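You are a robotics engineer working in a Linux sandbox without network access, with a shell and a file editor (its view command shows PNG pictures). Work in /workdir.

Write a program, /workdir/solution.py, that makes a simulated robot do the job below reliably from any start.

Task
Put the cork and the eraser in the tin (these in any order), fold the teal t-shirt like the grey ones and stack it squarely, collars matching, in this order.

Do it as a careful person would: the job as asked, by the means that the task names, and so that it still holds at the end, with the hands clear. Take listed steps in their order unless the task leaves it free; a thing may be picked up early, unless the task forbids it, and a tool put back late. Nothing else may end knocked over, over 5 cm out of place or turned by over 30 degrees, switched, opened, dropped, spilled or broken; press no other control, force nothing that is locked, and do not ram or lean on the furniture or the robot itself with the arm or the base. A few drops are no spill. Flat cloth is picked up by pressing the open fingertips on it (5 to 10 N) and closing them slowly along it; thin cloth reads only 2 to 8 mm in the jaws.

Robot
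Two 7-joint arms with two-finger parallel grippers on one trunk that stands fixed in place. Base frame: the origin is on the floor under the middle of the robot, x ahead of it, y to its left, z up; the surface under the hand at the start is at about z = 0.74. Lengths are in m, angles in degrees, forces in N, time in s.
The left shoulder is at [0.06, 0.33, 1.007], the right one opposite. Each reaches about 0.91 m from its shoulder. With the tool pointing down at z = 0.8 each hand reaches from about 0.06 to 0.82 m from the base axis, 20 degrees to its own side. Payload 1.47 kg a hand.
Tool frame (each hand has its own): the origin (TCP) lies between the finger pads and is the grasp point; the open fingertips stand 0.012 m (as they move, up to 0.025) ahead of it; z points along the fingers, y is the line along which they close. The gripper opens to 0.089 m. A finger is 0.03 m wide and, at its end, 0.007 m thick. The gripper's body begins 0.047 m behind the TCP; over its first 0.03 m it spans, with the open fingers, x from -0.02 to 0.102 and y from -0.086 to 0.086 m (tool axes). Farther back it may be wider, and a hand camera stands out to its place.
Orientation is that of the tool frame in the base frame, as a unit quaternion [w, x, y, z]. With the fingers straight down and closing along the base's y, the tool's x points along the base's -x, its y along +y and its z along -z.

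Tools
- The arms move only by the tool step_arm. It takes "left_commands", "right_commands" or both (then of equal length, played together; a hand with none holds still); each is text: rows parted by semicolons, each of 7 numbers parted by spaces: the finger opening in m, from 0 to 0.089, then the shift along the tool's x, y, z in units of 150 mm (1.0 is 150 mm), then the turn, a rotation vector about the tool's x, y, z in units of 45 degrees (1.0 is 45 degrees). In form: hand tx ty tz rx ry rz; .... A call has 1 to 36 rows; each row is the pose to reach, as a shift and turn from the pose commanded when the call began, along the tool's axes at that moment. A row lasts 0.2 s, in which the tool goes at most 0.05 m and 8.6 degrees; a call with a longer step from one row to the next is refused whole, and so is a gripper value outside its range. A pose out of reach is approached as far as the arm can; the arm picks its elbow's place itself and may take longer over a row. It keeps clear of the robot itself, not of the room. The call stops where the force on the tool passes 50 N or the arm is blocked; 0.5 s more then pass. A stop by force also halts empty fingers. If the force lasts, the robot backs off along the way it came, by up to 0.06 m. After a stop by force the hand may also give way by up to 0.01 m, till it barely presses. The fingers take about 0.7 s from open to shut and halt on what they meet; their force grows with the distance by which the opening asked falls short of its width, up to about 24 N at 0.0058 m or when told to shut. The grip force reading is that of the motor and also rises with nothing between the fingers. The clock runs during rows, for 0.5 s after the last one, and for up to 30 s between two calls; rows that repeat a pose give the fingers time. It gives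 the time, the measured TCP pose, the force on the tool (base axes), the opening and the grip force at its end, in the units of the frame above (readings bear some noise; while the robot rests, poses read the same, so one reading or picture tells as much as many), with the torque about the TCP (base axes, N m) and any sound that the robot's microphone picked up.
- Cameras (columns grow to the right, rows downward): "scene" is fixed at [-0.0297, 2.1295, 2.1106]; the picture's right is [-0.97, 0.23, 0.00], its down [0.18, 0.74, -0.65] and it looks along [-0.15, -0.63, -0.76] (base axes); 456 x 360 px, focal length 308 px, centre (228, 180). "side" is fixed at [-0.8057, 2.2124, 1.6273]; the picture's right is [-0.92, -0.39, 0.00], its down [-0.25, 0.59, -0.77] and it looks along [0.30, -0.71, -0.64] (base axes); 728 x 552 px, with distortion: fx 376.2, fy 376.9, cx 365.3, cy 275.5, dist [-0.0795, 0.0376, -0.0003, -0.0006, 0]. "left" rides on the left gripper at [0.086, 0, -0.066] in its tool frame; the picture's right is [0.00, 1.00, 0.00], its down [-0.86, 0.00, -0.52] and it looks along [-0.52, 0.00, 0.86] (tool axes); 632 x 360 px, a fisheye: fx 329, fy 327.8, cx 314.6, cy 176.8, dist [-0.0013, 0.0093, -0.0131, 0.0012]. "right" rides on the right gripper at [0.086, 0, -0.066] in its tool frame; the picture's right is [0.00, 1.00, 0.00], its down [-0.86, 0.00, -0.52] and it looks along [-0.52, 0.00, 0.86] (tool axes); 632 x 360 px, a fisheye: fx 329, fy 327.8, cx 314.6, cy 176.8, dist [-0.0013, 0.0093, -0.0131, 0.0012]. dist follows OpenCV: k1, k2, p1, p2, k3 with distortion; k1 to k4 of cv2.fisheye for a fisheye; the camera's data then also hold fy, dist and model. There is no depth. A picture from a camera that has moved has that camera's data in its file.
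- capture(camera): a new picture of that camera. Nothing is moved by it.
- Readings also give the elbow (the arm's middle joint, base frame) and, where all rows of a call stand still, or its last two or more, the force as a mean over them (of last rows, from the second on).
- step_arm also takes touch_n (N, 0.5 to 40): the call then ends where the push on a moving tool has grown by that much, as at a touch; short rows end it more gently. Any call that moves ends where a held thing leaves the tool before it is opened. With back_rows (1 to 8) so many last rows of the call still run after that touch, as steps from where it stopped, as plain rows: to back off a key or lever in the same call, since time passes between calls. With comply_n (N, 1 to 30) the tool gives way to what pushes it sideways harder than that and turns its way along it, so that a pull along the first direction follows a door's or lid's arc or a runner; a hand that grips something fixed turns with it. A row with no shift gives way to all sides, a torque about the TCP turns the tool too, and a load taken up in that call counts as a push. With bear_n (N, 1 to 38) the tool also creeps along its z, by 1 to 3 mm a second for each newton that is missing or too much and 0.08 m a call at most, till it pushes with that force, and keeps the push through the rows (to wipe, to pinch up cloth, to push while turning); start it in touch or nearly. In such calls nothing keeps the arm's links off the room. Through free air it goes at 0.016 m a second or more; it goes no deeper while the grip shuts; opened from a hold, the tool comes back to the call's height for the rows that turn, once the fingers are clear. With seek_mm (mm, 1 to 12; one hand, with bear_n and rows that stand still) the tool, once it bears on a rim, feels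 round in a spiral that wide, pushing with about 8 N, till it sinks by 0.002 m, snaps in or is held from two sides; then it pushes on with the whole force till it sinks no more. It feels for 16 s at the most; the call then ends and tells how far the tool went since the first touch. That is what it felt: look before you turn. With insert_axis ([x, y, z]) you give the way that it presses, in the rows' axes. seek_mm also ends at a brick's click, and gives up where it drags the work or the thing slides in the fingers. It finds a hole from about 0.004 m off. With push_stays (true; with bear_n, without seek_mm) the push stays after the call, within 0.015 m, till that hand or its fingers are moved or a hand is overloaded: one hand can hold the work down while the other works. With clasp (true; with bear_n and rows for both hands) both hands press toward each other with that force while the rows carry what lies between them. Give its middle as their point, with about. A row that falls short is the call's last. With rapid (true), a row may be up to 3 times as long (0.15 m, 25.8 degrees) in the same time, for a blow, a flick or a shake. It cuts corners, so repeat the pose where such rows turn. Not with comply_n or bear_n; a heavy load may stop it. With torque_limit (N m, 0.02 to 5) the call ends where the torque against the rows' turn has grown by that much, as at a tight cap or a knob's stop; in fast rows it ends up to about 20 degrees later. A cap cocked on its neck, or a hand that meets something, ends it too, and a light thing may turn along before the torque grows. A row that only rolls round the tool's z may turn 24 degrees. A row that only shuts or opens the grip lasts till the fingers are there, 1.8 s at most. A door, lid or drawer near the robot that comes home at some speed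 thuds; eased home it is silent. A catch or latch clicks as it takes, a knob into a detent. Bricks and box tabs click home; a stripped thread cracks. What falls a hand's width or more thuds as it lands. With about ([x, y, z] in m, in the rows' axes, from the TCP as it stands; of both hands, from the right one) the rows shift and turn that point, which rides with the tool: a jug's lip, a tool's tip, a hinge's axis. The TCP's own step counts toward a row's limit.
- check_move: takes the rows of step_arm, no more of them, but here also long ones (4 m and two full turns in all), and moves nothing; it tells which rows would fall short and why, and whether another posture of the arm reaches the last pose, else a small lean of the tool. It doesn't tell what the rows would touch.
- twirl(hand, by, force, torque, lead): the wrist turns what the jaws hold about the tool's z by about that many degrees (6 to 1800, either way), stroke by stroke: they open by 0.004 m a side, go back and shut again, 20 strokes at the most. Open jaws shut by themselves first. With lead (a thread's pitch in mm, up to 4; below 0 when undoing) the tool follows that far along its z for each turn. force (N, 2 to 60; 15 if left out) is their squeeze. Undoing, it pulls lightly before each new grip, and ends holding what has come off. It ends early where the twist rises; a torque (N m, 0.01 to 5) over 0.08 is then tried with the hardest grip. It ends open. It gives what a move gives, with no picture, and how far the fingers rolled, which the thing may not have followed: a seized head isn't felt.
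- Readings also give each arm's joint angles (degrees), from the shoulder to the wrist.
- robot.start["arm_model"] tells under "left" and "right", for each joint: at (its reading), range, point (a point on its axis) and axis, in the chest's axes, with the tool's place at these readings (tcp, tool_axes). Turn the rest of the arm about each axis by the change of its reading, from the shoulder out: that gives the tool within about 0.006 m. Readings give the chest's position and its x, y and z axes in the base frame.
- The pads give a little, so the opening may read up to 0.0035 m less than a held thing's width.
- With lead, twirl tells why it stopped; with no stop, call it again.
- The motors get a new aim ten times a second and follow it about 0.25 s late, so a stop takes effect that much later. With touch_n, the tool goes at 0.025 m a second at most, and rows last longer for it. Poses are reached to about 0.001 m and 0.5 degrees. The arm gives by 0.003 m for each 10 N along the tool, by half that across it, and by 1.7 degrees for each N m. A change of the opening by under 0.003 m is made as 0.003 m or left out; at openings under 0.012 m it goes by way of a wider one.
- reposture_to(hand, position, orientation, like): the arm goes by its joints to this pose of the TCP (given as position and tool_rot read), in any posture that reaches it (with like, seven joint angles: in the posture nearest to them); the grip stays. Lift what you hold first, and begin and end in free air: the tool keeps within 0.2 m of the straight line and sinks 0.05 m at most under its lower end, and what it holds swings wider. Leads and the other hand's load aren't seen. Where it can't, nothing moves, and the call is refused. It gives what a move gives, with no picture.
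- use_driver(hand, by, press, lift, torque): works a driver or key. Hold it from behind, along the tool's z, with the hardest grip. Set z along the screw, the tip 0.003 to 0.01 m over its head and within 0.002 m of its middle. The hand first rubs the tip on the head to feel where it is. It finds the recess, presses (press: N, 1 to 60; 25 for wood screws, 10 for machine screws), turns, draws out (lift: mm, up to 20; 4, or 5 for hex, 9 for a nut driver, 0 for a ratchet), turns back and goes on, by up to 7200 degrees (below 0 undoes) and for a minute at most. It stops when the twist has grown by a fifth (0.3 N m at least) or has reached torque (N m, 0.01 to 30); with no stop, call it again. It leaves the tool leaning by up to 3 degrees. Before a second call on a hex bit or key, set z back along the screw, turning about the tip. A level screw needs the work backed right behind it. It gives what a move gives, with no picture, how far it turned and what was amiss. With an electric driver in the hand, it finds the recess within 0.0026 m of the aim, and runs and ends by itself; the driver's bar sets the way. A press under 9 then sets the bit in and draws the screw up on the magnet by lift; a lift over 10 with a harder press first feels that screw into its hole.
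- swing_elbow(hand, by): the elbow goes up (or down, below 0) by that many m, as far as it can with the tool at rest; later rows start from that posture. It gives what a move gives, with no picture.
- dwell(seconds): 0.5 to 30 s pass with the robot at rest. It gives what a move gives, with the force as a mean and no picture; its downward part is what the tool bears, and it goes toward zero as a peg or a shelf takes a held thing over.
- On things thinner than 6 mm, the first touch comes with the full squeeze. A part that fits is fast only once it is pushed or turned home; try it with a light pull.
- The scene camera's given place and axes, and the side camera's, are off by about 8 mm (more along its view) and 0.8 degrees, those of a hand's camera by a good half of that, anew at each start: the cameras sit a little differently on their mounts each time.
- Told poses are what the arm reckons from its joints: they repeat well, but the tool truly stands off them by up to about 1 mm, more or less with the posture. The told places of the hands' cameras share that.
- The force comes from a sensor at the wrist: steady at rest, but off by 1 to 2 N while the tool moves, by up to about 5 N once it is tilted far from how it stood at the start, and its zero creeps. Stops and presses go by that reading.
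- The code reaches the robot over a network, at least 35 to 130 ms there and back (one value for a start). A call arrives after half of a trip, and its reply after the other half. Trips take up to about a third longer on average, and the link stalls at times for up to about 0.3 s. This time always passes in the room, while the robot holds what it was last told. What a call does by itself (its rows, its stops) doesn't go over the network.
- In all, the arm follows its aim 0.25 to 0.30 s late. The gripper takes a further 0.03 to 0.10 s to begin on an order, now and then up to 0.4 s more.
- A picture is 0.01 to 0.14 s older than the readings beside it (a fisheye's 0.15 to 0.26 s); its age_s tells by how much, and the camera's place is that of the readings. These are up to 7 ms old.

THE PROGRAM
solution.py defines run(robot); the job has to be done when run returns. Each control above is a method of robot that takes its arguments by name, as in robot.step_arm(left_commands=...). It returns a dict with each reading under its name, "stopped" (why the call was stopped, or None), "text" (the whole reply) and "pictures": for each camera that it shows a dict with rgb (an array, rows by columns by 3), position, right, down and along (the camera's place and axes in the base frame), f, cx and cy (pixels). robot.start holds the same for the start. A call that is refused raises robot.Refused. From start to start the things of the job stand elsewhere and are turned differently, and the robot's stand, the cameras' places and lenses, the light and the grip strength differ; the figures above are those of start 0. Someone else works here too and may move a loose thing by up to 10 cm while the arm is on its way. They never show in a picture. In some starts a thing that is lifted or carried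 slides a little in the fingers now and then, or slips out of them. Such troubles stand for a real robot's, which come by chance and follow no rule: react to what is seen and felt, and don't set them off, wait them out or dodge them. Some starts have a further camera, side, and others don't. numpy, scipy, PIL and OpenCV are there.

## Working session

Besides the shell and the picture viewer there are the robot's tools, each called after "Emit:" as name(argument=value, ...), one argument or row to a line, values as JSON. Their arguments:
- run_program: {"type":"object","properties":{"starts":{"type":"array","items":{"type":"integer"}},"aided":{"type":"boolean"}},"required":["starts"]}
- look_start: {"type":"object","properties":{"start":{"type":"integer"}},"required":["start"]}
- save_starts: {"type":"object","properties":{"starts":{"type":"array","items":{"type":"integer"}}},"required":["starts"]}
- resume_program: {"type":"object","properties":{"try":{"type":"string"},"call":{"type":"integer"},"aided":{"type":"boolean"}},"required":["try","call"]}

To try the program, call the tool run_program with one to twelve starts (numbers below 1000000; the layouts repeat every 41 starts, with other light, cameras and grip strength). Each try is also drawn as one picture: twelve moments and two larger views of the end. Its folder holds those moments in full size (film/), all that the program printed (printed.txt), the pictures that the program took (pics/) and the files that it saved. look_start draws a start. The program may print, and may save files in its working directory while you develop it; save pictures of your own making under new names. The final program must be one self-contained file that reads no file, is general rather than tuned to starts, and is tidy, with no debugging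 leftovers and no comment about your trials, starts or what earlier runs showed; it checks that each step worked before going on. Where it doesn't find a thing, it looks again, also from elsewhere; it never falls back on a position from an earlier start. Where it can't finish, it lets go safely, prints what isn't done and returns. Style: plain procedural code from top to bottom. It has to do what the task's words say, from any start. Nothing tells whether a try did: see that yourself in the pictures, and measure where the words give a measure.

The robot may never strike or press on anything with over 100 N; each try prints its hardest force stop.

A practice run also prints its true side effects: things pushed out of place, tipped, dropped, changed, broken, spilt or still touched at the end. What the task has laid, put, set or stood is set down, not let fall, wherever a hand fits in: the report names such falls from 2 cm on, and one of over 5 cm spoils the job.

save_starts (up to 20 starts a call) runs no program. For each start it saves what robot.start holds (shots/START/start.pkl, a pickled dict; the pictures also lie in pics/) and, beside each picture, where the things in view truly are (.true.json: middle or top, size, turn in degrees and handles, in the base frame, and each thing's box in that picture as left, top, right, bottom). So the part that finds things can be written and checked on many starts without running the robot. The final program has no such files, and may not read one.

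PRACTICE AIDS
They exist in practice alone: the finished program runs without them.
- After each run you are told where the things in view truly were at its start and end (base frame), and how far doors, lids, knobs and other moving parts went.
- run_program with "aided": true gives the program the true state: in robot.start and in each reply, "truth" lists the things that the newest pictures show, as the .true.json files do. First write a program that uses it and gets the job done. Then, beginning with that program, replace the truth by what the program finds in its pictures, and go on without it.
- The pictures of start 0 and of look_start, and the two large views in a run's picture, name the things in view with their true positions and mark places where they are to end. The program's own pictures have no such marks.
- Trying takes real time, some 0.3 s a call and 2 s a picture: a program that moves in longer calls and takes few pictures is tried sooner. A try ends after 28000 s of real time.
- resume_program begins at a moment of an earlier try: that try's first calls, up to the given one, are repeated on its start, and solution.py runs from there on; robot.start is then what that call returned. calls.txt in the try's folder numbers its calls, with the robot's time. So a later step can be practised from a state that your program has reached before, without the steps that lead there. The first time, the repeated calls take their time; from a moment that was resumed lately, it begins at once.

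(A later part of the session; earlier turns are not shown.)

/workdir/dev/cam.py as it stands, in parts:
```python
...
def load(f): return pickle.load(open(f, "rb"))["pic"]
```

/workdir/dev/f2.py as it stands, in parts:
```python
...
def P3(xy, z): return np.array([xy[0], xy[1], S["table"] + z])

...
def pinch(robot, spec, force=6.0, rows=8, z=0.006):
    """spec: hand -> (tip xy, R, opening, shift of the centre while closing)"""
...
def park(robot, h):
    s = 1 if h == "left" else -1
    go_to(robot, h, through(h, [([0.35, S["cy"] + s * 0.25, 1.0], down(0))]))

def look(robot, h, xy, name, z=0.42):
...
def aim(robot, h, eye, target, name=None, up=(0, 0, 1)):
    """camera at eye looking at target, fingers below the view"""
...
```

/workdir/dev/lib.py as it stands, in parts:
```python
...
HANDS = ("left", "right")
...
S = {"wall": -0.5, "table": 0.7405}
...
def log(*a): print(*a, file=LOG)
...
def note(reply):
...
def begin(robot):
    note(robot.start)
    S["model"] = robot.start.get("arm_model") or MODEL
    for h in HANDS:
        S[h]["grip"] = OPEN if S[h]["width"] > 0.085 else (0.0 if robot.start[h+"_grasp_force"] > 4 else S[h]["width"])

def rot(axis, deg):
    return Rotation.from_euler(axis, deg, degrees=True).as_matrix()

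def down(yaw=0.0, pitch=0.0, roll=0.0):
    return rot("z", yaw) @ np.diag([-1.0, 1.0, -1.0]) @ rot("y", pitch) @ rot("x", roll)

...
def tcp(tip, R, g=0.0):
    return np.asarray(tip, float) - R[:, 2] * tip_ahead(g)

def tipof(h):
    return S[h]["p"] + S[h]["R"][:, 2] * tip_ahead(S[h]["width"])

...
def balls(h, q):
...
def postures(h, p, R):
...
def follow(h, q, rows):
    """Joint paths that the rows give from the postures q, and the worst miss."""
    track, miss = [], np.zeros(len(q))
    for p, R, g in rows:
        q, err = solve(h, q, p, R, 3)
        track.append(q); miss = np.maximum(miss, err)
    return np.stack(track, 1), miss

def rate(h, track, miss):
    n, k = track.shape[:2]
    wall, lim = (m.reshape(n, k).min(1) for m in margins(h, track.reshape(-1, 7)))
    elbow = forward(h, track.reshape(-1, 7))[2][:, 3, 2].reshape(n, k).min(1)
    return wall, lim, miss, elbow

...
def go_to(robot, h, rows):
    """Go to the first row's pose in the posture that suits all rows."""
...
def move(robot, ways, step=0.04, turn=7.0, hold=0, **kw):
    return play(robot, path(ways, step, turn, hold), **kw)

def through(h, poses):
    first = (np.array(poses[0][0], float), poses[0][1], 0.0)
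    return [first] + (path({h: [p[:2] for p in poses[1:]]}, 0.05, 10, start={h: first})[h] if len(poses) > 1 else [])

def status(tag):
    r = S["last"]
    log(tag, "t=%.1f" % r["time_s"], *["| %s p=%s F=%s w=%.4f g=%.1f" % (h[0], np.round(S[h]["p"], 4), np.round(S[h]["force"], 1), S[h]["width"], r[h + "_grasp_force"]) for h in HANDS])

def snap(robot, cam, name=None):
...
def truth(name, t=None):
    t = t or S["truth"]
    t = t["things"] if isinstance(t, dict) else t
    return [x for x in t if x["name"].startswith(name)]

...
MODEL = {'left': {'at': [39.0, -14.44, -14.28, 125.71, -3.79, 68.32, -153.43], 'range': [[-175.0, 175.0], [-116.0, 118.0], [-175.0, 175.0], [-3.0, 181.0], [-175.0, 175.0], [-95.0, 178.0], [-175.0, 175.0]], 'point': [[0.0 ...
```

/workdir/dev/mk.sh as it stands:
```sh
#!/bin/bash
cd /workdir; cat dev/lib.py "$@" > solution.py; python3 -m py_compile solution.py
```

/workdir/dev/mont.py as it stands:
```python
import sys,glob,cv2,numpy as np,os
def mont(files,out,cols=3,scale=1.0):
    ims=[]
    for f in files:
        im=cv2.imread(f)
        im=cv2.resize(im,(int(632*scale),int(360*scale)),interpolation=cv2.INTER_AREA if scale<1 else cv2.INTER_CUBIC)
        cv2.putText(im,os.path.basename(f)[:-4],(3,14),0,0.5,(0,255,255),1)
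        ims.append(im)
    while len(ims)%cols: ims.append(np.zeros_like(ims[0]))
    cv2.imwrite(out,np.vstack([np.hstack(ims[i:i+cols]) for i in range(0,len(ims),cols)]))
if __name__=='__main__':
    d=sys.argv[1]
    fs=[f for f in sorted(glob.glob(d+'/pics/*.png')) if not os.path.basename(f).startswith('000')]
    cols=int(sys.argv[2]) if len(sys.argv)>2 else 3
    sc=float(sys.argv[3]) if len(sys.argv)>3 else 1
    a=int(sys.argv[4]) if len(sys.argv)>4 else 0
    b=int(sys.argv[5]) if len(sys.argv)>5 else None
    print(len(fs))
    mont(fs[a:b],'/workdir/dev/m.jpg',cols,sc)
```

Emit:
resume_program(
  try="runs/009_start0",
  call=40,
  aided=true,
)

```text
start 0: the program ran to its end; ended at 143 s after 21 calls; force stops 0; side effects: none; picture: runs/010_start0/film.png
truly, at the start (base frame, m): cork middle [0.401, -0.205, 0.757], turned -32.0 degrees; tin top [0.754, -0.316, 0.744], turned -68.0 degrees; eraser middle [0.349, 0.251, 0.748], turned 150.0 degrees; teal t-shirt middle [0.521, 0.02, 0.742], its own corners (two of the hem, then the upper outer ends) [[0.29, -0.146, 0.742], [0.289, 0.187, 0.742], [0.636, 0.273, 0.743], [0.636, -0.232, 0.743]], the middle of its top edge [0.724, 0.02, 0.742], 100% lying open; palette middle [0.393, 0.383, 0.749], turned -90.0 degrees; thimble cup middle [0.32, 0.381, 0.753], turned -90.0 degrees; model cradle middle [0.486, 0.41, 0.747], turned -90.0 degrees; folded grey t-shirt middle [0.426, -0.428, 0.771], turned -88.0 degrees; wooden painting handle middle [0.398, 0.453, 0.768], turned -90.0 degrees; folded grey t-shirt middle [0.436, -0.424, 0.75], turned -91.0 degrees; coal store middle [0.582, 0.44, 0.774], turned -90.0 degrees; thimble cup middle [0.32, 0.443, 0.753], turned -90.0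 degrees
truly, at the end (base frame, m): cork middle [0.766, -0.345, 0.761], turned -33.0 degrees; tin top [0.755, -0.316, 0.744], turned -68.0 degrees; eraser middle [0.74, -0.284, 0.752], turned 180.0 degrees; teal t-shirt middle [0.612, 0.018, 0.752], its own corners (two of the hem, then the upper outer ends) [[0.729, -0.021, 0.747], [0.72, 0.07, 0.746], [0.631, -0.02, 0.754], [0.631, 0.068, 0.754]], the middle of its top edge [0.722, 0.021, 0.742], 27% lying open; coal store middle [0.582, 0.44, 0.774], turned -90.0 degrees; model cradle middle [0.486, 0.41, 0.747], turned -90.0 degrees; palette middle [0.393, 0.383, 0.749], turned -90.0 degrees; wooden painting handle middle [0.398, 0.453, 0.768], turned -90.0 degrees; folded grey t-shirt middle [0.426, -0.428, 0.771], turned -88.0 degrees; thimble cup middle [0.32, 0.381, 0.753], turned -90.0 degrees; folded grey t-shirt middle [0.436, -0.424, 0.75], turned -91.0 degrees; thimble cup middle [0.32, 0.443, 0.753], turned -90.0 degrees; purple brush middle [0.374, 0.566, 0.756], turned 1.0 degrees
```

```bash
cd /workdir; ls runs; grep -v -E "^(choose|repost)" runs/010_start0/log.txt | cut -c1-250; python3 dev/mont.py runs/010_start0 3
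```

```text
002_start1
005_start0
006_start0
007_start0
008_start0
008_start2
008_start5
008_start8
009_start0
010_start0
pressed t=113.1 | l p=[0.3    0.0844 0.7672] F=[-0.7  0.8  3.2] w=0.0360 g=0.1 | r p=[ 0.301  -0.0447  0.7664] F=[-0.2 -1.8  5.6] w=0.0360 g=0.4
pinched t=115.8 | l p=[0.3187 0.0835 0.7686] F=[-1.   0.3  6.2] w=0.0036 g=24.2 | r p=[ 0.318  -0.0434  0.7684] F=[-1.2  0.9  5. ] w=0.0061 g=16.5
over t=122.7 | l p=[0.6781 0.0867 0.7891] F=[-0.3 -1.   0.8] w=0.0036 g=24.1 | r p=[ 0.677  -0.0477  0.7891] F=[-0.3  1.   0.6] w=0.0061 g=16.3
b [[0.729, -0.021, 0.747], [0.72, 0.07, 0.746], [0.631, -0.02, 0.754], [0.631, 0.068, 0.754]] [0.722, 0.021, 0.742] 0.27 0.775 [[0.517, 0.109, 0.755], [0.52, -0.078, 0.752], [0.725, -0.061, 0.76], [0.712, 0.116, 0.769]]
6
```

View /workdir/dev/m.jpg

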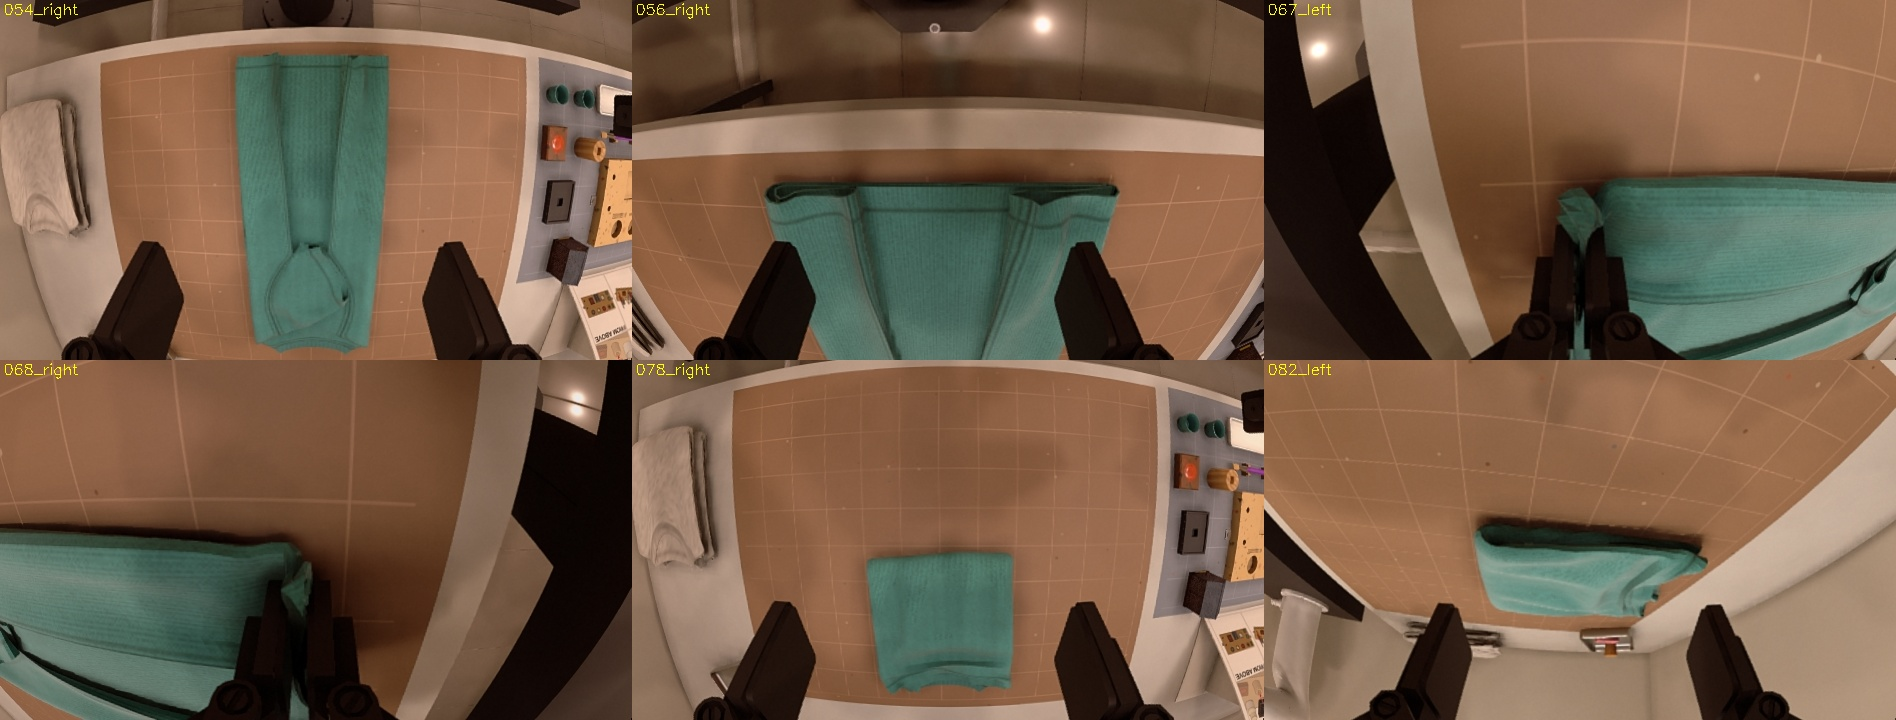

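```bash
cd /workdir; tail -1 runs/010_start0/calls.txt; cat > dev/r4.py <<'E'
def run(robot):
    begin(robot); S["cy"] = cy = 0.02; S["wall"] = cy - 0.575
    h = "right"; g = 0.05
    aim(robot, "left", np.array([0.42, 0.33, 0.92]), [0.55, 0.0, 0.86])
    R = rot("y", 5) @ down(-270); R1 = down(-90)
    c = np.array([0.513 - 0.004 + g / 2, 0.017])
    pile = np.array([0.426, -0.428]); top = 0.042
    hang = P3([0.66, 0.017], 0.25)
    over = P3(pile + [0.10, 0], top + 0.22)
    end = P3(pile + [-0.075, 0], top + 0.02)
    go_to(robot, h, through(h, [(tcp(P3(c, 0.12), R), R), (tcp(P3(c, 0), R), R), (tcp(hang, down(-270)), down(-270)), (tcp(hang - [0.1, 0.1, 0], down(-180)), down(-180)), (tcp(over, R1), R1), (tcp(end, R1), R1)]))
    pinch(robot, {h: (c, R, g, (g / 2, 0))}, z=0.02)
    snap(robot, "left"); snap(robot, "right")
    t = tipof(h)
    move(robot, {h: [(tcp(t + [0.03, 0, 0.08], R), down(-270))]}, step=0.015); status("lift1")
    snap(robot, "left")
    move(robot, {h: [(tcp(hang - [0, 0, 0.06], R),), (tcp(hang, R),)]}, step=0.015); status("lift2")
    snap(robot, "left"); snap(robot, "right")
    move(robot, {h: [(tcp(hang - [0.1, 0.1, 0], R), down(-180))]}, step=0.015, turn=5); status("turn")
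    snap(robot, "left")
    move(robot, {h: [(tcp(over, R), R1)]}, step=0.015, turn=5); status("over")
    aim(robot, "left", np.array([0.42, -0.1, 0.92]), [0.45, -0.43, 0.85])
    move(robot, {h: [(tcp(over - [0.01, 0, 0.05], R),), (tcp(over - [0.06, 0, 0.11], R),)]}, step=0.012); status("lay1")
    snap(robot, "left")
    move(robot, {h: [(tcp(end, R),)]}, step=0.012); status("lay2")
    snap(robot, "left")
    move(robot, {h: [(None, None, 0.03)]}, hold=1)
    move(robot, {h: [(S[h]["p"] + [-0.04, 0, 0.004],), (S[h]["p"] + [-0.04, 0, 0.12],)]}, step=0.012)
    snap(robot, "left")
    park(robot, "left")
    look(robot, "right", pile + [0, 0.05], "b", z=0.36)
E
dev/mk.sh dev/f2.py dev/r4.py
```

```text
61 142.9 s capture
```

Emit:
resume_program(
  try="runs/010_start0",
  call=61,
  aided=true,
)

```text
start 0: the program ran to its end; ended at 199 s after 31 calls; force stops 0; side effects: none; picture: runs/011_start0/film.png
truly, at the start (base frame, m): cork middle [0.401, -0.205, 0.757], turned -32.0 degrees; tin top [0.754, -0.316, 0.744], turned -68.0 degrees; eraser middle [0.349, 0.251, 0.748], turned 150.0 degrees; teal t-shirt middle [0.521, 0.02, 0.742], its own corners (two of the hem, then the upper outer ends) [[0.29, -0.146, 0.742], [0.289, 0.187, 0.742], [0.636, 0.273, 0.743], [0.636, -0.232, 0.743]], the middle of its top edge [0.724, 0.02, 0.742], 100% lying open; palette middle [0.393, 0.383, 0.749], turned -90.0 degrees; thimble cup middle [0.32, 0.381, 0.753], turned -90.0 degrees; model cradle middle [0.486, 0.41, 0.747], turned -90.0 degrees; folded grey t-shirt middle [0.426, -0.428, 0.771], turned -88.0 degrees; wooden painting handle middle [0.398, 0.453, 0.768], turned -90.0 degrees; folded grey t-shirt middle [0.436, -0.424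, 0.75], turned -91.0 degrees; coal store middle [0.582, 0.44, 0.774], turned -90.0 degrees; thimble cup middle [0.32, 0.443, 0.753], turned -90.0 degrees
truly, at the end (base frame, m): cork middle [0.766, -0.345, 0.761], turned -33.0 degrees; tin top [0.755, -0.316, 0.744], turned -68.0 degrees; eraser middle [0.74, -0.284, 0.752], turned 180.0 degrees; teal t-shirt middle [0.422, -0.424, 0.8], its own corners (two of the hem, then the upper outer ends) [[0.499, -0.404, 0.792], [0.499, -0.462, 0.784], [0.444, -0.375, 0.806], [0.433, -0.472, 0.793]], the middle of its top edge [0.54, -0.43, 0.792], 23% lying open; folded grey t-shirt middle [0.425, -0.428, 0.771], turned -88.0 degrees; folded grey t-shirt middle [0.436, -0.424, 0.75], turned -91.0 degrees; thimble cup middle [0.32, 0.381, 0.753], turned -90.0 degrees; palette middle [0.393, 0.383, 0.749], turned -90.0 degrees; wooden painting handle middle [0.398, 0.453, 0.768], turned -90.0 degrees; thimble cup middle [0.32, 0.443, 0.753], turned -90.0 degrees; model cradle middle [0.486, 0.41, 0.747], turned -90.0 degrees; coal store middle [0.582, 0.44, 0.774], turned -90.0 degrees; purple brush middle [0.374, 0.566, 0.756], turned 1.0 degrees; drip tray middle [0.315, 0.579, 0.746], turned -90.0 degrees
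```

```bash
cd /workdir; grep -v -E "^(choose|repost)" runs/011_start0/log.txt | cut -c1-250; python3 dev/mont.py runs/011_start0 3 1 1
```

```text
pressed t=156.0 | l p=[0.4592 0.2314 0.9426] F=[ 0.9  3.2 -0.9] w=0.0889 g=0.0 | r p=[0.5368 0.0176 0.7726] F=[ 0.2 -0.5  4.5] w=0.0504 g=0.8
pinched t=158.6 | l p=[0.4591 0.2314 0.9426] F=[ 0.8  3.5 -1. ] w=0.0889 g=0.0 | r p=[0.561  0.0191 0.7731] F=[-2.4  0.   6.8] w=0.0072 g=8.9
lift1 t=160.7 | l p=[0.4593 0.2314 0.9425] F=[ 0.8  3.6 -0.8] w=0.0889 g=0.0 | r p=[0.5911 0.0172 0.849 ] F=[-0.3 -0.2 -0.6] w=0.0043 g=23.8
!! right hand out of reach, approached as far as the arm can: row 10 (row 10: the arm is stretched; short by 0.011 m and 0.0 degrees)
fell short by 0.060210478566119566
lift2 t=164.3 | l p=[0.4593 0.2314 0.9425] F=[ 0.6  3.5 -0.8] w=0.0889 g=0.1 | r p=[0.6616 0.0166 0.9547] F=[ 0.  -0.2 -0.7] w=0.0043 g=24.4
WARN right wall 0.165 lim -40
turn t=168.9 | l p=[0.4593 0.2314 0.9425] F=[ 0.6  3.5 -0.9] w=0.0889 g=0.1 | r p=[ 0.562  -0.083   1.0154] F=[ 0.   0.  -0.5] w=0.0043 g=24.0
over t=174.5 | l p=[0.4593 0.2314 0.9425] F=[ 0.6  3.3 -0.9] w=0.0889 g=0.0 | r p=[ 0.5291 -0.4286  1.0285] F=[-0.2 -0.1 -0.7] w=0.0040 g=24.2
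lay1 t=180.7 | l p=[ 0.4297 -0.2066  0.938 ] F=[ 0.6  2.7 -1.1] w=0.0889 g=0.1 | r p=[ 0.4675 -0.4289  0.9166] F=[-0.2 -0.1 -0.2] w=0.0040 g=24.2
lay2 t=184.1 | l p=[ 0.4297 -0.2066  0.938 ] F=[ 0.7  2.7 -1. ] w=0.0889 g=0.1 | r p=[ 0.3537 -0.4281  0.8277] F=[ 0.2 -0.1  0.1] w=0.0040 g=23.8
b [[0.499, -0.404, 0.792], [0.499, -0.462, 0.784], [0.444, -0.375, 0.806], [0.433, -0.472, 0.793]] [0.54, -0.43, 0.792] 0.23 0.839 [[0.33, -0.344, 0.795], [0.35, -0.521, 0.801], [0.537, -0.486, 0.789], [0.542, -0.378, 0.779]]
13
```

View /workdir/dev/m.jpg

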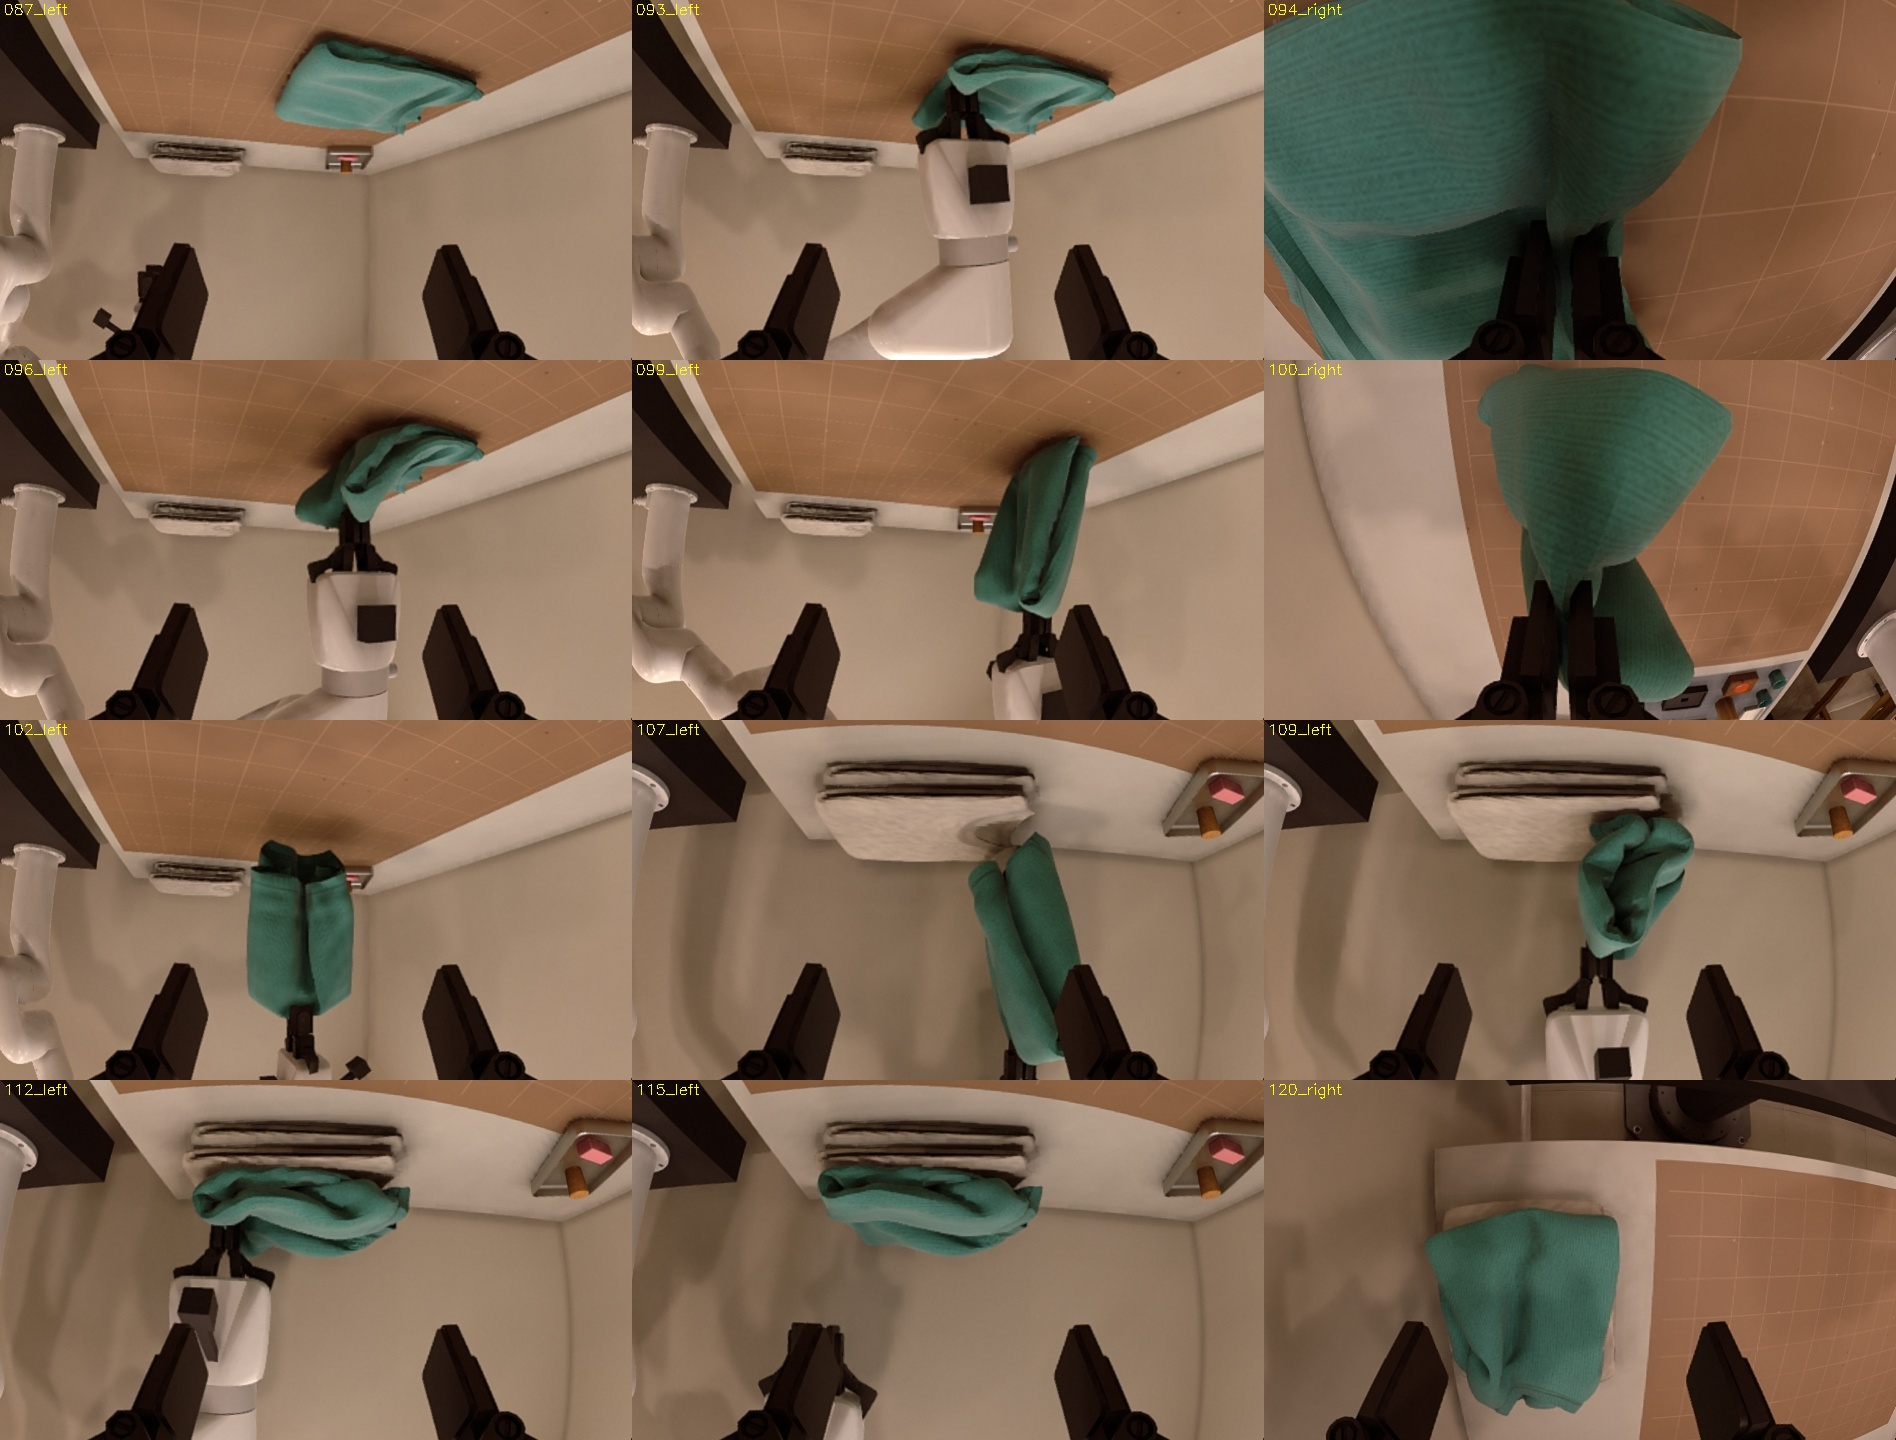

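```bash
cd /workdir; cat >> dev/f2.py <<'E'

def gap(ql, qr):
    a, ra = balls("left", ql); b, rb = balls("right", qr)
    d = np.linalg.norm(a[:, :, None] - b[:, None], axis=3) - ra[:, None] - rb[None]
    return d.reshape(len(d), -1).min(1)

def choose_pair(rows, verbose=True):
    opts = {}
    for h in HANDS:
        q = postures(h, rows[h][0][0], rows[h][0][1])
        track, miss = follow(h, q, rows[h])
        wall, lim, miss, elbow = rate(h, track, miss)
        score = 40 * np.minimum(wall - 0.035, 0) + np.minimum(lim - 8, 0) / 8 - 400 * np.maximum(miss - 0.001, 0) + 0.5 * elbow
        opts[h] = [(score[i], track[i], wall[i], lim[i], miss[i]) for i in np.argsort(-score)[:8]]
    best = max(((l[0] + r[0] + 30 * min(gap(l[1], r[1]).min() - 0.04, 0), i, j) for i, l in enumerate(opts["left"]) for j, r in enumerate(opts["right"])))
    l, r = opts["left"][best[1]], opts["right"][best[2]]
    g = gap(l[1], r[1])
    log("pair gap %.3f at %d/%d wall %.3f lim %.0f %.0f miss %.4f %.4f" % (g.min(), g.argmin(), len(g), r[2], l[3], r[3], l[4], r[4]))
    if verbose: log(np.round(l[1][[0, -1]]), np.round(r[1][[0, -1]]), np.round(g, 3))
    return {"left": l[1], "right": r[1]}

def go_like(robot, h, p, R, q):
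    x, y, z, w = Rotation.from_matrix(R).as_quat()
    r = note(robot.reposture_to(hand=h, position=[float(v) for v in p], orientation=[float(v) for v in (w, x, y, z)], like=[float(v) for v in q]))
    log("repostured", h, S[h]["q"], "dev %.1f" % np.abs(S[h]["q"] - q).max(), r["stopped"] or "")

def bar(mid, yaw, roll, span, splay):
    """poses of both hands that hold a bar along yaw, with its middle at mid; left hand at the near end"""
    B = rot("z", yaw) @ rot("x", -roll)
    out = {}
    for h, s in (("left", -1), ("right", 1)):
        R = B @ rot("y", -splay[h]) @ down(0 if s < 0 else -180)
        out[h] = (tcp(np.array(mid) + B[:, 0] * s * span / 2, R), R, 0.0)
    return out

def bar_rows(keys, span, splay, step=0.03, turn=6):
    rows = {h: [] for h in HANDS}
    keys = np.array(keys, float)
    for a, b in zip(keys[:-1], keys[1:]):
        n = int(np.ceil(max(np.linalg.norm(b[:3] - a[:3]) / step, np.abs(b[3:] - a[3:]).max() / turn, 1)))
        for f in np.linspace(0, 1, n + 1)[1:]:
            k = a + f * (b - a)
            for h, pose in bar(k[:3], k[3], k[4], span, splay).items(): rows[h].append(pose)
    return rows

def stack_keys(mid, pile, pyaw, top, roll=60, depth=0.04, W=0.19):
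    T = S["table"]; L = W - depth
    v = rot("z", pyaw)[:, 1]
    at = lambda u, z: [*(np.array([*pile, T + top + z]) + v * u), pyaw, roll]
    return [[*mid, T + 0.12, 0, 0], [*mid, T + 0.01, 0, 0], [mid[0], mid[1] + 0.02, T + 0.07, 0, 0], [mid[0] - 0.02, mid[1] + 0.04, T + L + 0.04, 0, 15],
            [pile[0] + 0.05, pile[1] + 0.17, T + top + L + 0.02, pyaw, roll - 10], at(-W / 2 + 0.03, L + 0.01), at(-W / 2 + 0.035, L - 0.03), at(-0.01, 0.07), at(W / 2 - depth, 0.015)]
E
cat > dev/t_kin.py <<'E'
exec(open('/workdir/dev/lib.py').read()); exec(open('/workdir/dev/f2.py').read())
import time,sys,json,pickle
LOG=sys.stdout
S['model']=MODEL
for h in HANDS: S[h]={'q':np.array(MODEL[h]['at'])}
def lay(s):
    T=json.load(open(f'/workdir/shots/{s}/pics/000_scene.true.json'))['things']+json.load(open(f'/workdir/shots/{s}/pics/000_right.true.json'))['things']
    sh=truth('teal',T)[0]; p=max(truth('folded',T),key=lambda t:t['centre'][2])
    return np.array(sh['centre'][:2]),np.array(p['centre'][:2]),p['yaw']+90
if __name__=='__main__':
  for splay in ({'left':17,'right':0},{'left':25,'right':5},{'left':10,'right':-5}):
   for dx in (0,-0.15):
    print(splay,dx)
    for s in (0,7,11,15,17,30,35):
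        c,p,y=lay(s); S['wall']=c[1]-0.575
        keys=stack_keys([c[0]+0.09+dx,c[1]-0.055],p,y,0.042)
        print(s,end=' '); choose_pair(bar_rows(keys,0.145,splay),False)
E
cd dev; python3 t_kin.py
```

```text
{'left': 17, 'right': 0} 0
0 pair gap 0.015 at 13/38 wall 0.091 lim 35 20 miss 0.0000 0.0329
7 Traceback (most recent call last):
  File "/workdir/dev/t_kin.py", line 17, in <module>
    print(s,end=' '); choose_pair(bar_rows(keys,0.145,splay),False)
                      ~~~~~~~~~~~^^^^^^^^^^^^^^^^^^^^^^^^^^^^^^^^^^
  File "<string>", line 148, in choose_pair
ValueError: max() iterable argument is empty
```

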